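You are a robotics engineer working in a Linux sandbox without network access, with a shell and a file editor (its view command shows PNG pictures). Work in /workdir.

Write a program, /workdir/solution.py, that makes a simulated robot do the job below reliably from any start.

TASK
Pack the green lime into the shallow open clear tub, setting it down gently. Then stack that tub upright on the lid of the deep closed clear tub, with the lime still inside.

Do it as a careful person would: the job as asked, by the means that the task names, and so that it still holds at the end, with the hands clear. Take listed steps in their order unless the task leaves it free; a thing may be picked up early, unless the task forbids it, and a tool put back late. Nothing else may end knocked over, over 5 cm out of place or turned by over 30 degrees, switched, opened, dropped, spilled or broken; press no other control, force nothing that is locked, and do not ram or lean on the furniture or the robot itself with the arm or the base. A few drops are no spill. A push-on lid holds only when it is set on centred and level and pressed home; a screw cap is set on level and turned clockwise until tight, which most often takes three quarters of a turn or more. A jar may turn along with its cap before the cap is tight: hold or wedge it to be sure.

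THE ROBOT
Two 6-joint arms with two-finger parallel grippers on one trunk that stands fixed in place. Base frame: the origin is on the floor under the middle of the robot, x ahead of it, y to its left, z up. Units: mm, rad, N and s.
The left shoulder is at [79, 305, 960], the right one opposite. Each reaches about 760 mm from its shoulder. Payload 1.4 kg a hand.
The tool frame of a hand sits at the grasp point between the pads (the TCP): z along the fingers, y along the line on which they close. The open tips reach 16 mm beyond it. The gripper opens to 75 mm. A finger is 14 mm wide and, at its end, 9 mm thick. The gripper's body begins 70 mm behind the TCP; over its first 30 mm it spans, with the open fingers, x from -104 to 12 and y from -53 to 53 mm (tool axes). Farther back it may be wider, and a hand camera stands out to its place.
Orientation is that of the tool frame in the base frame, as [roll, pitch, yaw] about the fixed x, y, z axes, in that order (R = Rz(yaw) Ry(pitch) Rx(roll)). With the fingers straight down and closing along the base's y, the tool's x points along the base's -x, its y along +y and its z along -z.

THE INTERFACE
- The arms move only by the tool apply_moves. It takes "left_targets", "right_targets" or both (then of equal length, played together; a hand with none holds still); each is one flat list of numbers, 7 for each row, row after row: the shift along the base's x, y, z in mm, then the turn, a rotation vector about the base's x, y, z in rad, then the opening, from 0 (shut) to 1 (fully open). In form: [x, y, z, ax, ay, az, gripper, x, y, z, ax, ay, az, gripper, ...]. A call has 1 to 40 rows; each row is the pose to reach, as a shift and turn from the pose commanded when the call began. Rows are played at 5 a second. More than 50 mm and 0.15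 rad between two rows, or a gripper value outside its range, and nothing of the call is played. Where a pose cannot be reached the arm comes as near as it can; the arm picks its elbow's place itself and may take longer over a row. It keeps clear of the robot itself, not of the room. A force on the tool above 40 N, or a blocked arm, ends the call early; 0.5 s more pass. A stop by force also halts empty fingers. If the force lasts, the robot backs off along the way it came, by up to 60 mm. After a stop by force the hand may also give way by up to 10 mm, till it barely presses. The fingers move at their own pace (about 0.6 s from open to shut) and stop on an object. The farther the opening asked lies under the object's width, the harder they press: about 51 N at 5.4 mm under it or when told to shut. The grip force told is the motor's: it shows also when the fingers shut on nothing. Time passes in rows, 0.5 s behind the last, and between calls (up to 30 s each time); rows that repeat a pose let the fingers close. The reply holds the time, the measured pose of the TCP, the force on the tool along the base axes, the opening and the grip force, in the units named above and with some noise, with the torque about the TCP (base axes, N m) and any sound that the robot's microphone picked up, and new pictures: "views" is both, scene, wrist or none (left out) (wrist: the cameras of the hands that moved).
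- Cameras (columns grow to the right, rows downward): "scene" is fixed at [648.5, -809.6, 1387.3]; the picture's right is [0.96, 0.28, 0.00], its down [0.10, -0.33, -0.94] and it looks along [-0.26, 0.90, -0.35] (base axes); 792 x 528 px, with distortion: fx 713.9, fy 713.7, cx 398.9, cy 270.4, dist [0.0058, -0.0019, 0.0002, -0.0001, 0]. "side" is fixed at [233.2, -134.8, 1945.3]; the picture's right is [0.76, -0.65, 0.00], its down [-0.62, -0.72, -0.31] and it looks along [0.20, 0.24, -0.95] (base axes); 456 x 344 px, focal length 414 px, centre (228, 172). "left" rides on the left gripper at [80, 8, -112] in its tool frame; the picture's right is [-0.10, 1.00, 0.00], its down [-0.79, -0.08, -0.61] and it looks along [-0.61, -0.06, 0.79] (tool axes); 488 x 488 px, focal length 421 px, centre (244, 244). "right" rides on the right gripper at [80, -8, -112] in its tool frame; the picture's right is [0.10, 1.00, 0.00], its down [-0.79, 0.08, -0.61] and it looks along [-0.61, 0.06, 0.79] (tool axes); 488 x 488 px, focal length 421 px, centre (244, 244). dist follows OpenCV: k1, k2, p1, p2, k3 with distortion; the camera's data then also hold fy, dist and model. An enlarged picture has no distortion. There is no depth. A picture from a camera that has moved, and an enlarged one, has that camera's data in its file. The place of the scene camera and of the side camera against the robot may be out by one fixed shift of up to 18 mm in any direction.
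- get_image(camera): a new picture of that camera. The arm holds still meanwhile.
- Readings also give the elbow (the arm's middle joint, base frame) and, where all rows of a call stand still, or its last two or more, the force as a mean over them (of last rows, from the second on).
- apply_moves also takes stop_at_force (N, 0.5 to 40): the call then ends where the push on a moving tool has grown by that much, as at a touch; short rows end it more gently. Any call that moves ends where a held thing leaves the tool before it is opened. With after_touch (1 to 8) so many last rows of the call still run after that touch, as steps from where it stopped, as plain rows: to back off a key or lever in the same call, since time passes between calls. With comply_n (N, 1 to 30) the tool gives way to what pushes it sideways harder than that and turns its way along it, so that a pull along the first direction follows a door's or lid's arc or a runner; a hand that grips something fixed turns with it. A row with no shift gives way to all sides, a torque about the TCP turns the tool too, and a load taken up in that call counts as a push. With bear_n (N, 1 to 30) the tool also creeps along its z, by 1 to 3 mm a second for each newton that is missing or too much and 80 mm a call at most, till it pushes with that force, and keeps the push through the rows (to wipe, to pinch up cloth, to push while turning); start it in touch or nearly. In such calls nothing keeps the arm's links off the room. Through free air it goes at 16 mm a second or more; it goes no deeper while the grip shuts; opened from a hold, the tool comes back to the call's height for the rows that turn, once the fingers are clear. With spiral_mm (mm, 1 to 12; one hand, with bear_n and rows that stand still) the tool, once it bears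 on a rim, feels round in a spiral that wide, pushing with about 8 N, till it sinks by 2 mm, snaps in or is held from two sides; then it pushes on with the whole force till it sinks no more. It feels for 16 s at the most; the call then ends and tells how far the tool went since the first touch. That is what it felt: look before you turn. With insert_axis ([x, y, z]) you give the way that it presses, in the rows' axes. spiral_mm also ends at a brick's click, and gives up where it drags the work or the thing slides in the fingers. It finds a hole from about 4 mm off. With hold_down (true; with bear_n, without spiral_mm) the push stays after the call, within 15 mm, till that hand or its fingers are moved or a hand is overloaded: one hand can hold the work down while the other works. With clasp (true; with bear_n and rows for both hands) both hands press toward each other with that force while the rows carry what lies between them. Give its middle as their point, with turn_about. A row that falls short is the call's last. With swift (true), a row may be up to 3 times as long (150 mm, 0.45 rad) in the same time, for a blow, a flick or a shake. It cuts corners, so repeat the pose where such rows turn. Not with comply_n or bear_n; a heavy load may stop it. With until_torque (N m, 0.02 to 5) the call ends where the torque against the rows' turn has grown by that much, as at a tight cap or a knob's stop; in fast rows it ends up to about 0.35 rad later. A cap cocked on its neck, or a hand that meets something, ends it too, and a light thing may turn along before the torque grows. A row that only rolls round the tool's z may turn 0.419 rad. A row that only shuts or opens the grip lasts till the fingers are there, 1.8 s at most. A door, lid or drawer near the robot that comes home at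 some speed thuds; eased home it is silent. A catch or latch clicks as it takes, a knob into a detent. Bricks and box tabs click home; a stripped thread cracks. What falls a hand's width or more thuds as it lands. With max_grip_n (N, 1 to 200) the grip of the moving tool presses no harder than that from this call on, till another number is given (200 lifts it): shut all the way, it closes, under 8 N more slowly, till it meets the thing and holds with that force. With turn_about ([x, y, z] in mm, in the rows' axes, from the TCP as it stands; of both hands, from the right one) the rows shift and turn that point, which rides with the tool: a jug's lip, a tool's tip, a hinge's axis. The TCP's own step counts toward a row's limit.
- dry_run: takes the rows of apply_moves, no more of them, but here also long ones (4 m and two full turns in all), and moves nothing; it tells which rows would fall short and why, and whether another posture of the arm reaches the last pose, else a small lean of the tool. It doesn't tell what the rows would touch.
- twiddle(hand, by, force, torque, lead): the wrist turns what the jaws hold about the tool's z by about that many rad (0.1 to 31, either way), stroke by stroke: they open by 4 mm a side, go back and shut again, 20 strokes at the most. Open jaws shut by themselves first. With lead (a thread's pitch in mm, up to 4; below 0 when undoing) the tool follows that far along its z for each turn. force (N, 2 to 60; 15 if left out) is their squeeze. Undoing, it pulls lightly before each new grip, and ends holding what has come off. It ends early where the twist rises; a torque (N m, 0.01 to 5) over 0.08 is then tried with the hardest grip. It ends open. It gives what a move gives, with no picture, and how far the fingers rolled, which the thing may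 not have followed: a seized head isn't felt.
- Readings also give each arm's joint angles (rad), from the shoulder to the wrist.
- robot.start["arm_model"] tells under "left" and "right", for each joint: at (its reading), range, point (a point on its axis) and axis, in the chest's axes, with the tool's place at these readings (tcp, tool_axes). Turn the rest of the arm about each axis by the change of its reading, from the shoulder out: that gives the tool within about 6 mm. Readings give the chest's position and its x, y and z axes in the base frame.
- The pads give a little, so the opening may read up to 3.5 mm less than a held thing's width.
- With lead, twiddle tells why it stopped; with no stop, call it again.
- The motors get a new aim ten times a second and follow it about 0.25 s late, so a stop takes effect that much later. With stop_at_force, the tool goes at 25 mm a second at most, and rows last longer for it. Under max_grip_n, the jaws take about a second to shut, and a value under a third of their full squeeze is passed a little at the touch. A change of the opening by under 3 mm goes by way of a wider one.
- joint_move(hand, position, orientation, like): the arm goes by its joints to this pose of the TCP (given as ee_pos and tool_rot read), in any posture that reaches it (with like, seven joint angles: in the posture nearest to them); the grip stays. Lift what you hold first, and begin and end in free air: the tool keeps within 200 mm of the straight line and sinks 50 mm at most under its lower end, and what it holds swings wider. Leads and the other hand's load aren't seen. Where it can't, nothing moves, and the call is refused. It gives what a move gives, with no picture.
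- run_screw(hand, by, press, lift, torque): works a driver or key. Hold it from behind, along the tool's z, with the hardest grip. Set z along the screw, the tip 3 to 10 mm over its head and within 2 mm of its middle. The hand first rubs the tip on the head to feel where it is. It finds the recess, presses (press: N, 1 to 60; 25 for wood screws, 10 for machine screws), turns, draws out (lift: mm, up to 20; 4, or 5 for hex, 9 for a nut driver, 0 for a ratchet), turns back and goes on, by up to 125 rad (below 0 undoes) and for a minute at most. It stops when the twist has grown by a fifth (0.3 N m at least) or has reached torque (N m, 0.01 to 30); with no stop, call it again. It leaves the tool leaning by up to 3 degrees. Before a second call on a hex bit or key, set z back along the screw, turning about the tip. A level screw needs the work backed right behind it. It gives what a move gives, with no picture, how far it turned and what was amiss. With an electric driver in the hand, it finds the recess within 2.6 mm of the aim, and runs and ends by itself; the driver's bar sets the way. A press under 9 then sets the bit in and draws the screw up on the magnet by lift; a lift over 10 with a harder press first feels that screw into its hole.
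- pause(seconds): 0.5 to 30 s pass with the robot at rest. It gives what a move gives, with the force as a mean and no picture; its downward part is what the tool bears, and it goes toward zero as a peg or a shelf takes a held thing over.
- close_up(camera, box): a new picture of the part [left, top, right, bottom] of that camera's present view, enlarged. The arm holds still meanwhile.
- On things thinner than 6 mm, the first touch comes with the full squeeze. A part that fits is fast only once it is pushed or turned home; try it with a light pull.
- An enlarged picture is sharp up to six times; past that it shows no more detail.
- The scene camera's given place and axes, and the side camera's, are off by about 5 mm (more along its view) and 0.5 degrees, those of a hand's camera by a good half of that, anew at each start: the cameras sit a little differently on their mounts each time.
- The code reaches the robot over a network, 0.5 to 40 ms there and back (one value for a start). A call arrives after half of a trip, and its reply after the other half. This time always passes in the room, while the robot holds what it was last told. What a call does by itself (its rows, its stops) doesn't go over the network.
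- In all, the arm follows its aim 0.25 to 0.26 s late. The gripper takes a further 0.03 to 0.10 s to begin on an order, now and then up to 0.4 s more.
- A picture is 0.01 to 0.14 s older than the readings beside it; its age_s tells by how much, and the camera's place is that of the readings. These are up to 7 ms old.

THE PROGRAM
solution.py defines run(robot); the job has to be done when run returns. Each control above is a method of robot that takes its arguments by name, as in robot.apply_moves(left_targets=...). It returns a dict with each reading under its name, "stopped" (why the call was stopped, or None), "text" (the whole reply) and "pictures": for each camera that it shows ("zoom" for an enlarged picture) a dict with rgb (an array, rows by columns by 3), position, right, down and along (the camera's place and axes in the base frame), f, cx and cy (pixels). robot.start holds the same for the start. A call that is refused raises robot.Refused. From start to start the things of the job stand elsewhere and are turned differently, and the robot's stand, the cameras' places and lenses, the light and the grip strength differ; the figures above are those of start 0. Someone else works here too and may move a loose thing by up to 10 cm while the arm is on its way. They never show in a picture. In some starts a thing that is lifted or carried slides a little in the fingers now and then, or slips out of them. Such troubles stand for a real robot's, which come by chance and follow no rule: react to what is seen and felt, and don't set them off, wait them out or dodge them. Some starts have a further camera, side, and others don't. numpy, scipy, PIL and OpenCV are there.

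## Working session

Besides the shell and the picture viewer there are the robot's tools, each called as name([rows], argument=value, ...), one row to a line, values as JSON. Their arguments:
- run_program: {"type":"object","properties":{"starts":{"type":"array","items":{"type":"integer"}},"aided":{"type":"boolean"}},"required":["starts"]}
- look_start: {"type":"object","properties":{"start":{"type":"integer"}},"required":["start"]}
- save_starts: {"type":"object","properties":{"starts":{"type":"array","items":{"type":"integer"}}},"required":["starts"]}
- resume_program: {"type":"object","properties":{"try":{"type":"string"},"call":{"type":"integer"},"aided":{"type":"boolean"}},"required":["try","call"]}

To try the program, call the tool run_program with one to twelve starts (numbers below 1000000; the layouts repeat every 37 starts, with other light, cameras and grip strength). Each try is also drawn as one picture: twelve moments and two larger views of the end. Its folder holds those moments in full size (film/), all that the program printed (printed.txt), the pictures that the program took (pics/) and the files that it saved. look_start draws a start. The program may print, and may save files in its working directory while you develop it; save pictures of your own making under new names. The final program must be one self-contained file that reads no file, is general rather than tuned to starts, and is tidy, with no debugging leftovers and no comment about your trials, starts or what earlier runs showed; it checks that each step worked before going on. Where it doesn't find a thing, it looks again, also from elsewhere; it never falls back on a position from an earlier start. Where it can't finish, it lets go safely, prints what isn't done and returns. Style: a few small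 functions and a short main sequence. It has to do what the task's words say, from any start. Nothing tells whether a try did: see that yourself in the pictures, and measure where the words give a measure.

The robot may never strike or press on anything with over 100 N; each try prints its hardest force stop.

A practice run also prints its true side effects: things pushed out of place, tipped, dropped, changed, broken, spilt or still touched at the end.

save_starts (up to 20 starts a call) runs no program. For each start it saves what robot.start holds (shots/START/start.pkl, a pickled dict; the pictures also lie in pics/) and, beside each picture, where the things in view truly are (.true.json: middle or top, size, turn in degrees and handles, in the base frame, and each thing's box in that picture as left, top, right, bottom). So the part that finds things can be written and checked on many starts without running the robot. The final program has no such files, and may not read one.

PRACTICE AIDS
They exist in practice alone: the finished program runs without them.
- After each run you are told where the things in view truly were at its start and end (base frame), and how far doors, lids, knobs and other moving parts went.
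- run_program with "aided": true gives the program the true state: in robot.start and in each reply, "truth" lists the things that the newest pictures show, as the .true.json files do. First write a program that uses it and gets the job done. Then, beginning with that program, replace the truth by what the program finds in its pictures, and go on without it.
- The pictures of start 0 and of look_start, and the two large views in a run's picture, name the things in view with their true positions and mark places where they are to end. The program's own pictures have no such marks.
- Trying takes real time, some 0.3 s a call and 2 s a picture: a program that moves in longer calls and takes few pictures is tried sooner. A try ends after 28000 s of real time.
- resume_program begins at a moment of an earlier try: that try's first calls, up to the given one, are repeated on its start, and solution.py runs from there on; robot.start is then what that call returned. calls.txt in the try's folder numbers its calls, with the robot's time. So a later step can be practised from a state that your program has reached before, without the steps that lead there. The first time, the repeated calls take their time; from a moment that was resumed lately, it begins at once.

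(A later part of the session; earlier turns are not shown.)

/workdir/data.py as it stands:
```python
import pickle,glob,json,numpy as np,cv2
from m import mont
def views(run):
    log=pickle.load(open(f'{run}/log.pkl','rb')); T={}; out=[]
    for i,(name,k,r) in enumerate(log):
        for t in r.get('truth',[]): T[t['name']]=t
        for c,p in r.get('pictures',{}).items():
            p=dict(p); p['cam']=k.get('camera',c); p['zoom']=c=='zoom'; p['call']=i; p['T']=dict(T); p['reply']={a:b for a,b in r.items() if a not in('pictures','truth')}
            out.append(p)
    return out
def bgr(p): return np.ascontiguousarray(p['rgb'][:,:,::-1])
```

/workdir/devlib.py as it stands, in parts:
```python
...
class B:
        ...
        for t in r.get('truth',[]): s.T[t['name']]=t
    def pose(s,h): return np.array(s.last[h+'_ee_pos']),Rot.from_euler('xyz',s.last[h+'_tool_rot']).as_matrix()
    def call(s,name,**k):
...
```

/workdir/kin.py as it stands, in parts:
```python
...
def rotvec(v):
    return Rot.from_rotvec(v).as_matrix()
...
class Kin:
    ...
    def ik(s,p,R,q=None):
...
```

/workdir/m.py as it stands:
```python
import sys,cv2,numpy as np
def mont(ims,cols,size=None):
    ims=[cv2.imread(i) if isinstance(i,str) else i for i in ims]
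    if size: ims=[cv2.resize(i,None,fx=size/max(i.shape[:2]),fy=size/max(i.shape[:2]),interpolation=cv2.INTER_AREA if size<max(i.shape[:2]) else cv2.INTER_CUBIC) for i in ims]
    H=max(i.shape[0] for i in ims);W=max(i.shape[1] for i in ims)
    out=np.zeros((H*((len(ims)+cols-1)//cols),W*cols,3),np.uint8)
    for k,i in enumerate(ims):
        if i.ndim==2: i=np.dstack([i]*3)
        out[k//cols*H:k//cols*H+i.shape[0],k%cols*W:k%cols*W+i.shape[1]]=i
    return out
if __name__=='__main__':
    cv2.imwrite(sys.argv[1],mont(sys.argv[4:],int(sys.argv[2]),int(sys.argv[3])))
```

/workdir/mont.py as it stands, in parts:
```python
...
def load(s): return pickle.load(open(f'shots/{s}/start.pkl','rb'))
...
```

View /workdir/my/a.png

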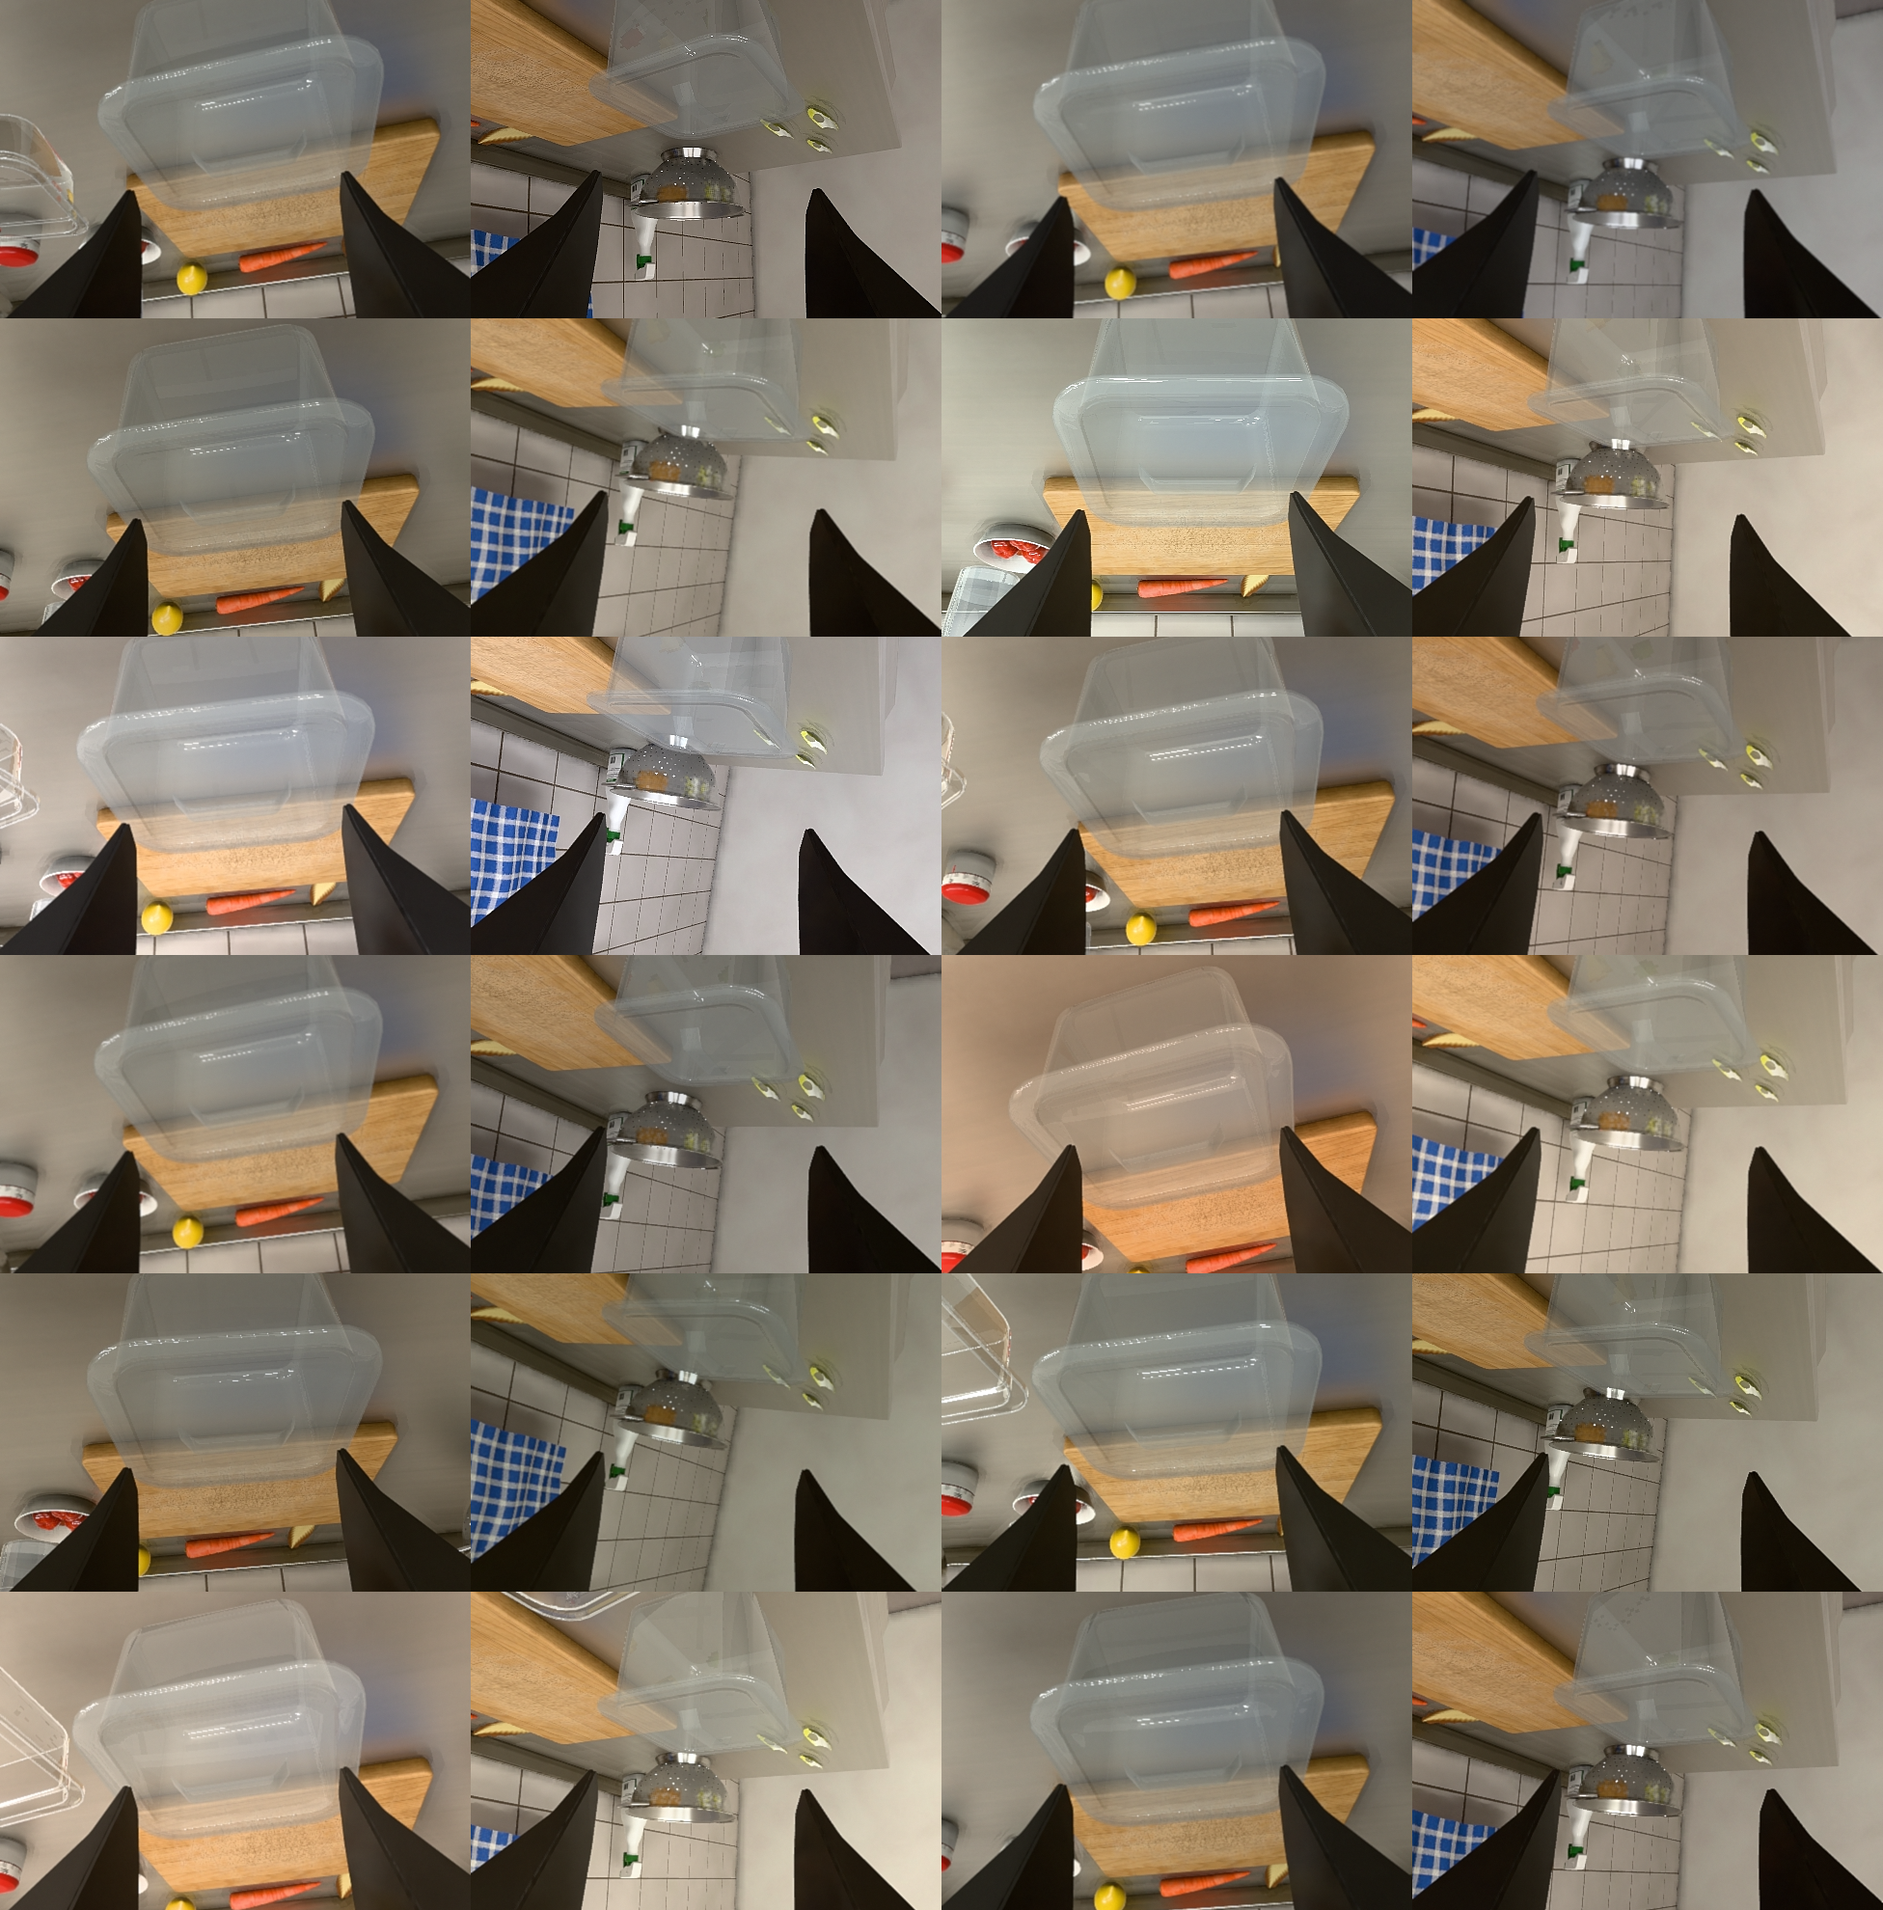

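View /workdir/my/b.png

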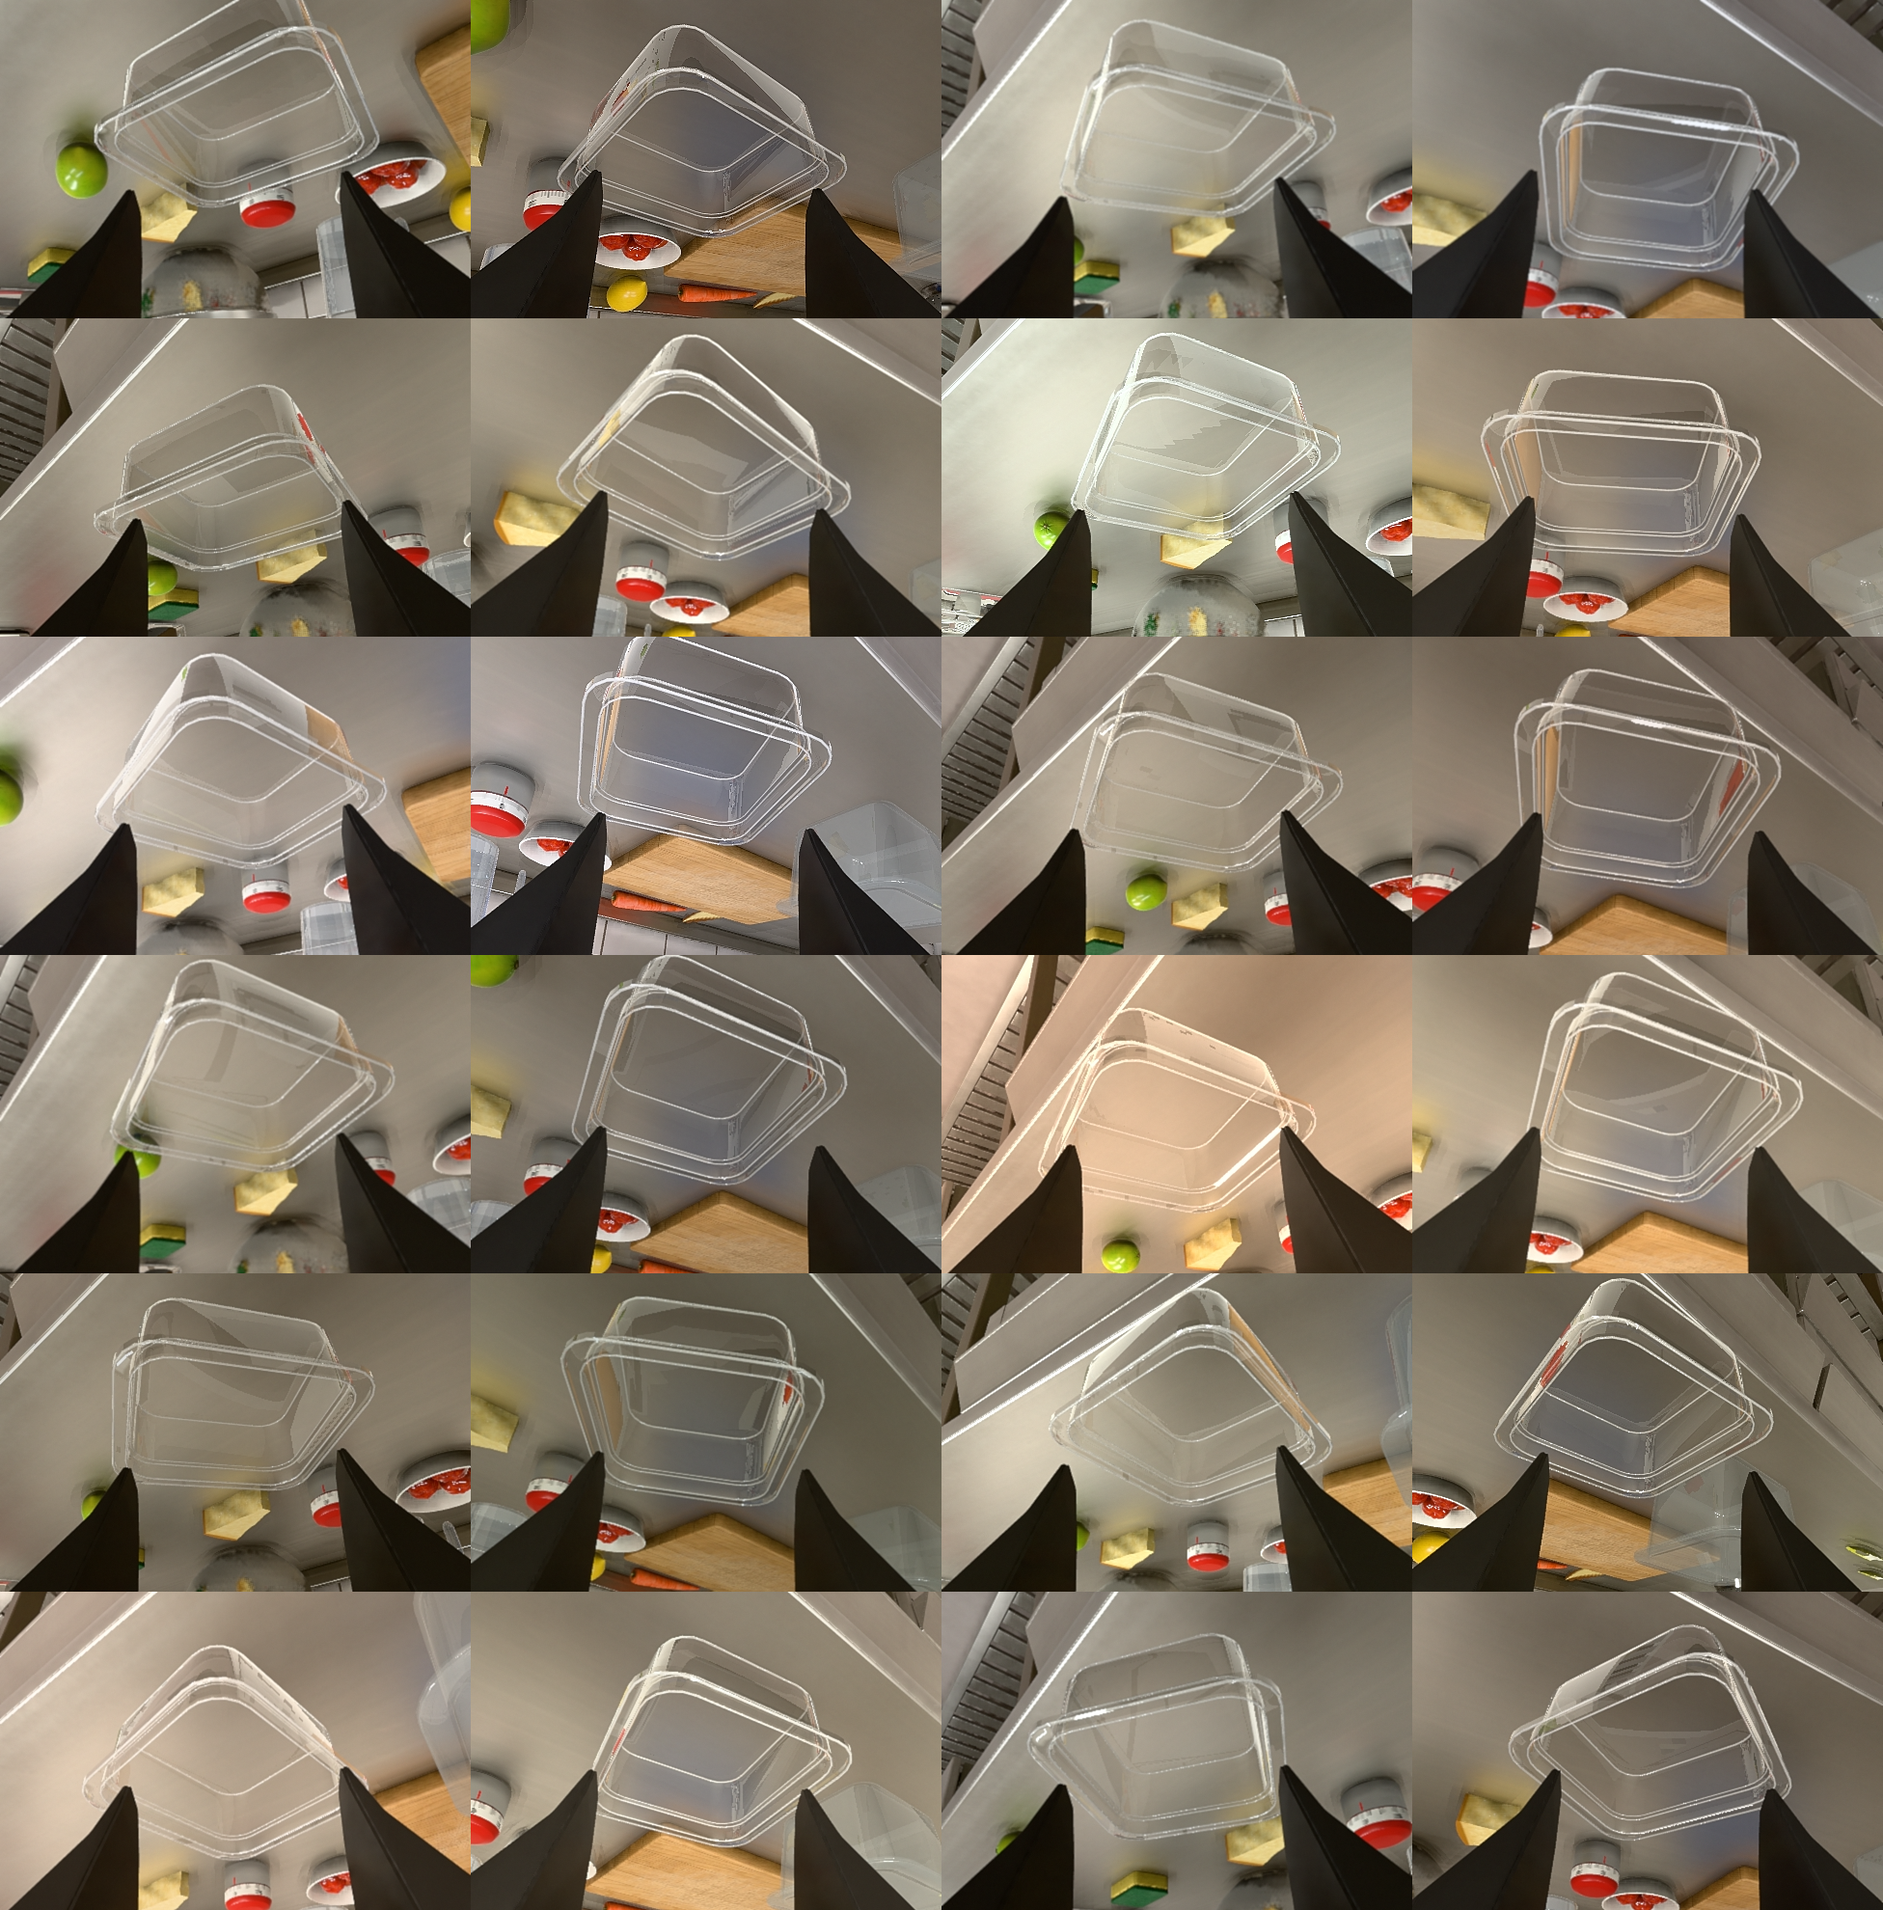

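```bash
cd /workdir; cat > fit0.py <<'E'
from data import *
from scipy.spatial.transform import Rotation as Rot
from scipy.ndimage import map_coordinates
def loop(a,b,r,z,n=64):
    # rounded rectangle, points + tangents
    ns=n//4; nc=max(2,ns//4); nl=ns-nc; P=[];T=[]
    for k in range(4):
        A,B=(a,b) if k%2==0 else (b,a)
        s=(np.arange(nl)+.5)/nl*2-1; t=(np.arange(nc)+.5)/nc*np.pi/2
        p=np.r_[A+1j*s*(B-r),(A-r)+1j*(B-r)+r*np.exp(1j*t)]*1j**k
        d=np.r_[np.full(nl,1j),1j*np.exp(1j*t)]*1j**k
        P.append(p);T.append(d)
    P=np.concatenate(P);T=np.concatenate(T)
    return np.c_[P.real,P.imag,np.full(len(P),z)],np.c_[T.real,T.imag,0*T.real]
def model(g,n=64):
    o=[loop(88-d,81-d,r,z,n) for d,r,z in np.reshape(g,(-1,3))]
    return np.vstack([a for a,b in o]),np.vstack([b for a,b in o])
def proj(c,P):
    d=P-c['position']; z=d@c['along']
    return np.stack([c['cx']+c['f']*(d@c['right'])/z,c['cy']+c['f']*(d@c['down'])/z],-1)
def feats(v,sig):
    g=np.log(v['rgb'].astype(np.float32).mean(2)+15)
    g=cv2.GaussianBlur(g,(0,0),sig)
    xx,xy,yy=[cv2.Sobel(g,-1,*o,ksize=3)/4*sig**2 for o in((2,0),(1,1),(0,2))]
    F=[]
    for a in np.arange(12)*np.pi/12:
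        c,s=np.cos(a),np.sin(a)
        nn=-(c*c*xx+2*c*s*xy+s*s*yy); tt=-(xx+yy)-nn
        r=np.maximum(nn-2*np.abs(tt),0); F.append(r/(r+.03))
    return np.array(F)
def place(x,P):
    R=Rot.from_rotvec(np.c_[x[:,3:5],0*x[:,0]])*Rot.from_euler('z',x[:,5])
    return np.einsum('nij,pj->npi',R.as_matrix(),P)+x[:,None,:3]
def score(v,F,x,P,T,lin=False):
    u=proj(v,place(x,P)); t=proj(v,place(x,P+T))-u
    k=np.round((np.arctan2(t[...,1],t[...,0])+np.pi/2)/np.pi*12).astype(int)%12
    return map_coordinates(F,[k,u[...,1],u[...,0]],order=1 if lin else 0).mean(1)
def cem(f,x,sd,n=400,it=10,rng=np.random.default_rng(0)):
    C=np.diag(np.array(sd,float)**2)
    for i in range(it):
        X=rng.multivariate_normal(x,C,n); X[0]=x; s=f(X); E=X[np.argsort(-s)[:n//10]]
        D=E-x; C=.4*C+.6*D.T@D/len(E); x=E.mean(0)
    return x,f(x[None])[0]
def draw(v,x,P,sc=2):
    im=cv2.resize(bgr(v),None,fx=sc,fy=sc,interpolation=cv2.INTER_CUBIC)
    for u in proj(v,place(x[None],P))[0]: cv2.circle(im,tuple(((u+.5)*sc*8-4).astype(int).tolist()),10,(0,0,255),-1,cv2.LINE_AA,3)
    return im
if __name__=='__main__':
    g=np.array([0,22,64, 12,14,64, 14,14,53, 21,14,1.]); P,T=model(g,32)
    out=[]
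    for s in range(12):
        V=[v for v in views(f'runs/005_start{s}') if v['call']>0]
        Z=[v for v in V if v['zoom']]
        for v in [[v for v in V if v['cam']=='left'][1],[v for v in V if v['cam']=='right'][1],Z[0],[v for v in Z if v['cam']=='side'][0]]:
            t=v['T']['leaf tub']; x0=np.r_[t['centre'][:2],900,0,0,np.radians(t['yaw'])]
            ppm=v['f']/np.linalg.norm(x0[:3]-v['position']); F=feats(v,1.0*ppm)
            Fb=[np.array([cv2.GaussianBlur(f,(0,0),b*ppm) for f in F]) for b in (4,2,.7)]
            hand=not v['zoom']
            # shift grid in the image plane
            gr=np.mgrid[-36:37:4,-36:37:4].reshape(2,-1).T
            X=np.tile(x0,(len(gr),1)); X[:,:3]+=gr[:,:1]*v['right']+gr[:,1:]*v['down']
            best=[]
            for x in X[np.argsort(-score(v,Fb[0],X,P,T))[:40:8]]:
                x,_=cem(lambda X:score(v,Fb[1],X,P,T),x,[5,5,5,.04,.04,.04] if hand else [4,4,4,.005,.005,.01],n=200)
                best.append(cem(lambda X:score(v,Fb[2],X,P,T,True),x,[2,2,2,.02,.02,.02] if hand else [1.5,1.5,1.5,.005,.005,.005],n=200))
            x,sc=max(best,key=lambda b:b[1])
            out.append((s,v,x0,x,sc))
    pickle.dump(out,open('my/fit0.pkl','wb'))
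    cv2.imwrite('my/a.png',mont([draw(v,x,P) for s,v,x0,x,sc in out[:8]],4,480))
    print(np.round([o[4] for o in out],2).reshape(-1,4))
E
time python3 fit0.py
cat > fit1.py <<'E'
from fit0 import *
out=pickle.load(open('my/fit0.pkl','rb'))
g=np.array([0,22,64, 12,14,64, 14,14,53, 21,14,1.])
D=[]
for s,v,x0,x,sc in out:
    ppm=v['f']/np.linalg.norm(x0[:3]-v['position']); F=feats(v,.9*ppm)
    D.append([v,np.array([cv2.GaussianBlur(f,(0,0),.6*ppm) for f in F]).astype(np.float32),x,x0])
for it in range(4):
    for l in range(4):
        def f(G):
            return np.array([np.mean([score(v,F,x[None],*model(gg,32),True) for v,F,x,x0 in D[::2] +D[1::6]]) for gg in G])
        gl,s=cem(f,g[3*l:3*l+3],np.array([1.5,3,1.5])/(1+it),n=40,it=5); g[3*l:3*l+3]=gl
    P,T=model(g,48); S=[]
    for d in D:
        d[2],sc=cem(lambda X:score(d[0],d[1],X,P,T,True),d[2],[1.5,1.5,1.5,.01,.01,.01],n=150,it=14); S.append(sc)
    print(np.round(g,1),np.mean(S))
pickle.dump((g,[(d[0],d[2],d[3]) for d in D]),open('my/fit1.pkl','wb'))
cv2.imwrite('my/a.png',mont([draw(d[0],d[2],P) for d in D[:4]],2,800))
for i,(v,F,x,x0) in enumerate(D): print(i//4,v['cam'],np.round(x[:3]-x0[:3]),np.round(np.degrees(x[3:]-x0[3:]),1),round(S[i],2))
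E
time python3 fit1.py | (head -4; sort -k2,2 -s)
```

```text
[[0.26 0.3  0.27 0.36]
 [0.23 0.3  0.19 0.25]
 [0.26 0.3  0.17 0.3 ]
 [0.26 0.31 0.34 0.23]
 [0.24 0.31 0.21 0.33]
 [0.22 0.3  0.23 0.37]
 [0.27 0.29 0.24 0.23]
 [0.23 0.3  0.21 0.26]
 [0.25 0.31 0.33 0.3 ]
 [0.21 0.32 0.29 0.36]
 [0.21 0.3  0.19 0.25]
 [0.23 0.29 0.19 0.38]]
[ 0.3 24.8 64.1 11.3 16.4 64.4 13.8 16.3 52.3 20.4 20.9  1.5] 0.30910477
[ 0.5 26.4 64.2 10.6 22.1 64.6 13.5 21.9 51.7 20.1 22.2  1.8] 0.3472484
[ 0.6 27.8 64.2 10.5 24.8 64.8 13.  20.3 51.2 19.4 23.1  2.8] 0.3850162
[ 0.7 28.5 64.2 10.5 26.1 64.7 10.9 25.6 49.6 19.  23.2  3. ] 0.43923435
real	1m43.991s
user	1m40.983s
sys	0m2.927s

real	2m6.811s
user	2m4.969s
sys	0m1.908s
```

View /workdir/my/a.png

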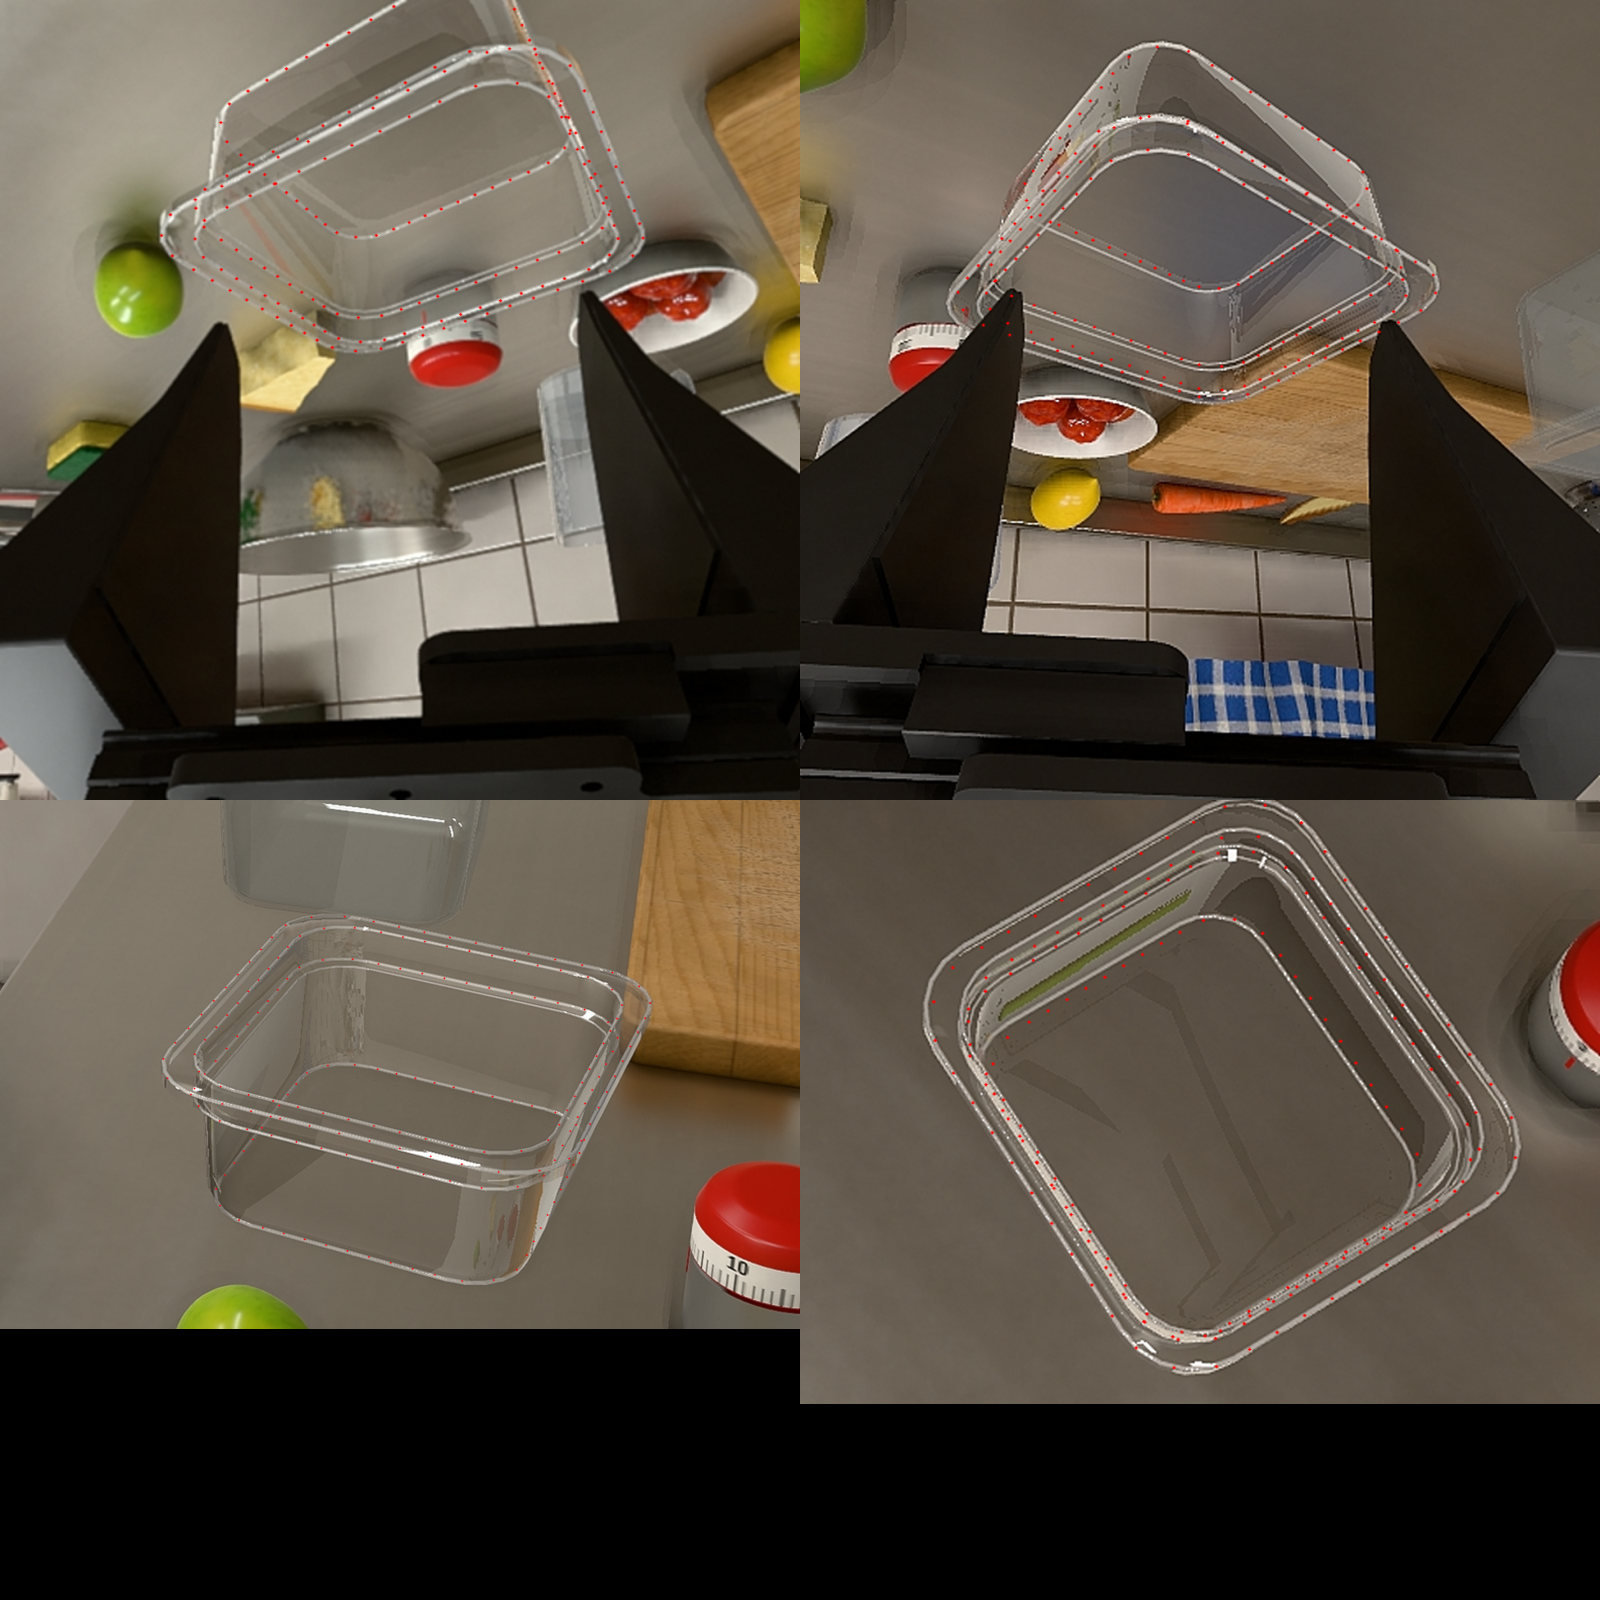

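```bash
cd /workdir; cat > fit2.py <<'E'
from fit0 import *
from scipy.optimize import least_squares
g,D=pickle.load(open('my/fit1.pkl','rb'))
g=np.array([.7,29,64.2, 10.5,26,64.7, 10.9,25.6,49.6, 19,23,3.]); 
def meas(v,F,x,P,T,sig):
    u=proj(v,place(x[None],P))[0]; t=proj(v,place(x[None],P+T))[0]-u
    n=np.c_[-t[:,1],t[:,0]]; n/=np.linalg.norm(n,axis=1)[:,None]
    k=np.round(np.arctan2(n[:,1],n[:,0])/np.pi*12).astype(int)%12
    s=np.linspace(-2.5,2.5,41)*sig
    q=u[:,None]+s[None,:,None]*n[:,None]
    r=map_coordinates(F,[np.repeat(k[:,None],41,1),q[...,1],q[...,0]],order=1)
    w=r**2*np.exp(-.5*(s/sig)**2); j=w.argmax(1)
    return u+s[j,None]*n,n,w.max(1),r[:,20].mean()
def jac(f,x,h):
    f0=f(x); return f0,np.stack([(f(x+np.eye(len(x))[i]*h[i])-f0)/h[i] for i in range(len(x))],-1)
def gn(v,F,x,P,T,ppm,sigs):
    for sg in sigs:
        m,n,w,sc=meas(v,F,x,P,T,sg*ppm)
        r,J=jac(lambda x:((proj(v,place(x[None],P))[0]-m)*n).sum(1)/ppm,x,[.1]*3+[.001]*3)
        x=x-np.linalg.solve(J.T@(w[:,None]*J)+np.diag([.003]*3+[30]*3),J.T@(w*r))
    return x,meas(v,F,x,P,T,1)[3]
if __name__=='__main__':
    rng=np.random.default_rng(0); E=[]
    for v,x,x0 in D:
        ppm=v['f']/np.linalg.norm(x0[:3]-v['position']); E.append([v,feats(v,.85*ppm).astype(np.float32),x,x0,ppm])
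    for it in range(8):
        P,T=model(g,64); S=[]
        for e in E:
            v,F,x,x0,ppm=e
            c=[gn(v,F,x,P,T,ppm,[2,1.5,1,1])]+([gn(v,F,x+rng.normal(size=6)*[3,3,3,.02,.02,.02],P,T,ppm,[5,4,3,3,2,2,1.5,1.5,1,1]) for _ in range(4)] if it in(0,3) else [])
            e[2],sc=max(c,key=lambda a:a[1]); S.append(sc)
        H=np.zeros((12,12));b=np.zeros(12)
        for v,F,x,x0,ppm in E:
            m,n,w,sc=meas(v,F,x,P,T,1.2*ppm)
            r,J=jac(lambda y:((proj(v,place(y[None,:6],model(y[6:],64)[0]))[0]-m)*n).sum(1)/ppm,np.r_[x,g],[.1]*3+[.001]*3+[.1]*12)
            A=J.T@(w[:,None]*J); a=J.T@(w*r)
            K=A[6:,:6]@np.linalg.inv(A[:6,:6]+np.diag([.01]*3+[1]*3)); H+=A[6:,6:]-K@A[:6,6:]; b+=a[6:]-K@a[:6]
        H[0,0]+=1e6;H[2,2]+=1e6
        g=g-1.5*np.linalg.solve(H+np.eye(12)*1,b); print(np.round(g,1),np.mean(S))
    pickle.dump((g,[(e[0],e[2],e[3]) for e in E]),open('my/fit2.pkl','wb'))
    for k in range(4):
        for i in range(k,48,4):
            v,F,x,x0,ppm=E[i]
            if v['zoom']: print(i//4,v['cam'],np.round(x[:3]-x0[:3]),np.round(np.degrees(x[3:]-x0[3:]),1),round(S[i],2))
            else:
                Ra=Rot.from_rotvec(np.r_[x[3:5],0])*Rot.from_euler('z',x[5]); Rt=Rot.from_euler('z',x0[5]); dl=Rt*Ra.inv()
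                tcp=np.array(v['reply'][v['cam']+'_ee_pos']); Rtool=Rot.from_euler('xyz',v['reply'][v['cam']+'_tool_rot'])
                print(i//4,v['cam'],'tcp err',np.round(x0[:3]+dl.apply(tcp-x[:3])-tcp),'rot',np.round(np.degrees(dl.as_rotvec()),1),'in tool',np.round(np.degrees(Rtool.inv().apply(dl.as_rotvec())),1),round(S[i],2))
E
time python3 fit2.py
```

```text
[ 0.7 28.7 64.2 10.6 26.1 64.7 11.  25.5 49.4 18.7 23.5  2.6] 0.54912037
[ 0.7 28.6 64.2 10.6 26.1 64.6 11.  25.4 49.4 18.7 23.5  2.6] 0.55642
[ 0.7 28.5 64.2 10.6 26.1 64.6 11.  25.4 49.4 18.7 23.6  2.5] 0.5565251
[ 0.7 28.5 64.2 10.6 26.  64.6 10.9 25.5 49.4 18.7 23.6  2.5] 0.5579614
[ 0.7 28.5 64.2 10.6 26.  64.6 10.9 25.5 49.4 18.7 23.6  2.5] 0.55704755
[ 0.7 28.5 64.2 10.6 26.1 64.6 10.9 25.4 49.4 18.7 23.6  2.5] 0.55717987
[ 0.7 28.5 64.2 10.6 26.1 64.6 10.9 25.5 49.4 18.7 23.6  2.5] 0.5571821
[ 0.7 28.5 64.2 10.6 26.  64.6 10.9 25.5 49.4 18.7 23.6  2.5] 0.5573595
0 left tcp err [-2. -3.  7.] rot [ 0.9 -3.6 -3.8] in tool [-0.4 -2.6  4.5] 0.59
1 left tcp err [-1. -4.  3.] rot [-0.2 -1.8 -1.6] in tool [-0.1 -1.6  1.9] 0.39
2 left tcp err [-2. 11. -8.] rot [ 4.   1.3 -0.4] in tool [-1.6  3.5  1.6] 0.49
3 left tcp err [-6. -4.  3.] rot [-2.5  0.7  1.3] in tool [ 1.6 -0.9 -2.3] 0.53
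4 left tcp err [ 4.  0. -1.] rot [1.2 0.1 0.3] in tool [-1.1  0.7  0.2] 0.54
5 left tcp err [-7.  4.  2.] rot [-1.6  1.8 -0.1] in tool [ 2.2  0.4 -1. ] 0.5
6 left tcp err [-4. -3.  5.] rot [ 0.3 -2.9 -2.9] in tool [-0.7 -2.1  3.5] 0.53
7 left tcp err [ 7. 14. -6.] rot [ 5.7  1.8 -1.8] in tool [-1.9  5.1  3. ] 0.51
8 left tcp err [-3. -1.  3.] rot [ 1.3 -2.2  1.1] in tool [-2.6 -1.1  0. ] 0.61
9 left tcp err [-3. -2.  2.] rot [-2.5  0.9  2.6] in tool [ 1.2 -0.5 -3.5] 0.51
10 left tcp err [  3.   9. -10.] rot [3.  3.9 1.9] in tool [-1.3  4.9 -1.5] 0.49
11 left tcp err [ 6.  8. -7.] rot [ 1.9  2.1 -0.6] in tool [0.4 2.8 0.4] 0.46
0 right tcp err [-0.  3. -0.] rot [ 3.4  2.9 -5.9] in tool [-1.1  0.7  7.3] 0.71
1 right tcp err [ 2. -7. -8.] rot [-2.4  3.8 -0.9] in tool [0.7 4.5 0.7] 0.66
2 right tcp err [ 1. -0.  2.] rot [-2.  -0.9  1.4] in tool [ 1.4 -0.1 -2.1] 0.67
3 right tcp err [-9.  3. -0.] rot [ 1.7  1.5 -0.9] in tool [-1.6  0.4  1.8] 0.71
4 right tcp err [-7.  4.  8.] rot [-0.4 -3.5  2. ] in tool [ 0.9 -2.8 -2.8] 0.73
5 right tcp err [-0.  1. -3.] rot [-0.5 -0.3  0.7] in tool [ 0.3 -0.  -0.9] 0.68
6 right tcp err [1. 0. 3.] rot [-0.4 -1.5  2.4] in tool [ 0.1 -1.1 -2.7] 0.74
7 right tcp err [ 5.  4. -1.] rot [-0.9 -1.7 -0.5] in tool [ 1.7 -1.1 -0.1] 0.71
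8 right tcp err [-6.  3.  7.] rot [-2.5 -4.   4.1] in tool [ 2.1 -2.  -5.5] 0.71
9 right tcp err [-4. -2.  3.] rot [ 0.2 -1.5  3. ] in tool [-0.7 -1.3 -3. ] 0.73
10 right tcp err [-3. -5. -4.] rot [-1.4  2.2 -1.7] in tool [0.7 2.6 1.6] 0.65
11 right tcp err [-1. -8. -2.] rot [-1.2  1.8 -1.4] in tool [0.9 2.2 1.1] 0.68
0 scene [  4. -10. -10.] [-0.3  0.6  0.1] 0.7
1 scene [-15.  -8.  -9.] [ 0.9  0.5 -0.2] 0.3
2 scene [ 8. 20.  5.] [-0.7  0.2  1.2] 0.31
3 scene [ 5.  1. -6.] [ 0.5  0.  -0.1] 0.81
4 scene [-4.  2. -8.] [ 0.   0.3 -0. ] 0.46
5 scene [-4.  0. -1.] [-0.7 -0.4  0.5] 0.31
6 scene [-8.  5. -8.] [-0.1 -0.1  0. ] 0.58
7 scene [-4. -2. -9.] [-0.2 -0.2 -1.2] 0.34
8 scene [ 8. -3.  0.] [ 0.2 -0.1 -0.6] 0.8
9 scene [-14.   2. -10.] [-0.1 -0.2 -0.2] 0.69
10 scene [  5. -14.  -7.] [ 0.3 -1.   0.9] 0.24
11 scene [ -2.   3. -17.] [0.6 0.3 0.7] 0.32
0 side [ 3.  2. -7.] [0.3 0.1 0.3] 0.75
1 side [ -1.  -6. -24.] [-3.6  0.5 -0.6] 0.31
2 side [ -5.   3. -11.] [ 0.1 -0.1  0. ] 0.56
3 side [ 18.   5. -25.] [-0.3 -4.7  0.1] 0.34
4 side [ 5.  6. -4.] [ 0.4 -0.5  0.1] 0.71
5 side [  1.   4. -12.] [-0.1 -0.1  0.3] 0.71
6 side [ -0.  14. -16.] [ 3.7 -6.5  0.2] 0.38
7 side [ -5.  -6. -14.] [-1.   0.2 -0.2] 0.36
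8 side [ 1.  2. -2.] [-0.4  0.3  0. ] 0.67
9 side [-6. -8. -5.] [-0.  -0.4 -0.6] 0.67
10 side [-12. -14. -61.] [ 0.2 -2.   0.4] 0.26
11 side [  6.   1. -17.] [ 0.  -0.8  0.3] 0.65
real	0m43.015s
user	0m41.191s
sys	0m1.820s
```

```bash
cd /workdir; cat > fr.py <<'E'
from kin import *
import pickle
np.set_printoptions(suppress=True,linewidth=160)
k=[0,1,3,4,5,6]; rows=[]
for s in range(10):
    log=pickle.load(open(f'runs/005_start{s}/log.pkl','rb')); st=log[0][2]
    for h in('left','right'):
        K=Kin(st,h); p,R=K.tcp.copy(),K.R.copy(); qp=K.q0
        for name,a,r in log[1:]:
            if h+'_targets' not in a: continue
            t=np.reshape(a[h+'_targets'],(-1,7))
            qb,_=K.ik(p+t[-2,:3],rotvec(t[-2,3:6])@R,qp)
            p=p+t[-1,:3];R=rotvec(t[-1,3:6])@R
            q,m=K.ik(p,R,qp); qm=np.array(r[h+'_joint angles'])[k]
            qe,_=K.ik(np.array(r[h+'_ee_pos']),Rot.from_euler('xyz',r[h+'_tool_rot']).as_matrix(),qm)
            rows.append((s,h=='left',*(q-qb),*(qe-q),*(qe-qm),np.hypot(p[0]-60,abs(p[1]-(300 if h=='left' else -300))))); qp=q
rows=np.array(rows)
for j in range(6):
    d=rows[:,2+j];e=rows[:,8+j]*1000
    print(j,'pos',np.round(np.percentile(e[d>.01],[5,25,50,75,95])),'neg',np.round(np.percentile(e[d<-.01],[5,25,50,75,95])),'fk mismatch',np.round(rows[:,14+j].std()*1000,1))
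for r in rows[:20]: print(r[:2],np.round(r[2:8]*1000),np.round(r[8:14]*1000),round(r[-1]))
E
python3 fr.py
python3 -c "
from data import *
from kin import *
V=views('runs/004_start0'); v=[v for v in V if v['zoom']][0]; r=[w for w in V if w['call']==v['call']-1][0]['reply']
p=np.array(r['left_ee_pos'])+[4,-10,-10]; R=Rot.from_euler('xyz',r['left_tool_rot']).as_matrix()
for nm,u,y in [('cube c',(176,65),8),('cube l',(148,60),8),('cube r',(205,60),8),('cube b',(187,97),8),('cube t',(165,31),8),('stalk',(240,0),8),('tip',(462,209),-10),('fbase',(335,95),-20),('fback',(500,5),-20),('body',(317,52),-40)]:
    d=v['along']+(u[0]-v['cx'])/v['f']*v['right']+(u[1]-v['cy'])/v['f']*v['down']
    o=R.T@(v['position']-p); d=R.T@d; print(nm,np.round(o+d*(y-o[1])/d[1]))
"
```

```text
0 pos [-6. -5. -2. -1.  2.] neg [-2.  4.  9. 15. 18.] fk mismatch 1.2
1 pos [-21. -16. -13.  -8.  -2.] neg [-3.  2.  5.  7. 11.] fk mismatch 1.2
2 pos [2. 3. 4. 5. 6.] neg [-5.  5.  9. 15. 26.] fk mismatch 1.8
3 pos [-17. -10.  -6.  -3.   4.] neg [-18.   2.   2.   4.   7.] fk mismatch 1.4
4 pos [-9. -8. -6. -5. -4.] neg [ 1.  4.  6. 11. 17.] fk mismatch 1.0
5 pos [-6. -5. -3. -2. -1.] neg [ 1.  4.  6.  9. 17.] fk mismatch 1.2
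[0. 1.] [-17. -50. -78.  87. -18. -14.] [ 2.  7. 11. -9.  4.  2.] 225
[0. 1.] [-106.  -47.  -80.   52. -103.  -68.] [ 15.   5.  12. -16.  17.  19.] 187
[0. 1.] [  54.  117. -112.   22.   21.   41.] [ -5. -21.  33. -11.  -6.  -6.] 319
[0. 1.] [  50.  104. -131.   20.   -8.  -19.] [-1. -1. -1. -1.  6.  5.] 448
[0. 1.] [-153.  -68.    4.   53.  -58.  -81.] [ 14.  -1.   9. -19.   9.  13.] 169
[0. 0.] [-17. -50. -78.  88. -17. -12.] [ 8. 13.  4. -4. 10.  6.] 226
[0. 0.] [-112.  -47.  -81.   56. -108.  -73.] [ 17.  -1.  11. -13.  17.  18.] 186
[0. 0.] [  29.  146. -171.   52.   -2.    4.] [ -6. -16.  15.  -7.  -3.  -4.] 421
[0. 0.] [ 68.  17. -59.   7.   5.  -2.] [-6. -5.  6. -0. -7. -2.] 442
[0. 0.] [  41.   56. -123.   19.  -34.  -35.] [ -2. -15.  19.  -8.   3.   6.] 496
[1. 1.] [ -2. -54. -74.  85.  -2.   0.] [ 1.  6. 11. -8.  4. -4.] 226
[1. 1.] [ -2. -75. -73.  36.  -2.   0.] [ -5.   1.  11. -12.  -3.  -7.] 170
[1. 1.] [   3.  170. -203.   62.   -2.   -3.] [ 2. -8.  7. -3.  3.  4.] 369
[1. 1.] [ 62.  64. -71.   0.  -6. -15.] [ -4. -20.  23.  -1.   5.   2.] 440
[1. 1.] [-168.  -61.    1.   45.  -60.  -83.] [-9.  7. -8. -5. -1. -5.] 173
[1. 0.] [ -1. -51. -76.  86.  -1.  -1.] [ 3. -0. 14. -5.  6.  5.] 229
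[1. 0.] [-10. -77. -71.  36. -10.  -7.] [15.  4. 10. -5. 14. 19.] 172
[1. 0.] [  -3.  183. -253.   92.    5.    7.] [  5. -27.  53. -33.  -4.  -6.] 470
[1. 0.] [ 87.   0. -29.  24.   7.  12.] [-2. 20. -5.  4. -6. -2.] 387
[1. 0.] [  24.   78. -127.   -6.  -47.  -39.] [ -4. -20.  24. -11.   6.   9.] 519
cube c [  86.    8. -124.]
cube l [  97.    8. -134.]
cube r [  72.    8. -117.]
cube b [  93.    8. -108.]
cube t [  79.    8. -141.]
stalk [  36.    8. -130.]
tip [  4. -10.   9.]
fbase [ 14. -20. -69.]
fback [-78. -20. -59.]
body [ -3. -40. -91.]
```

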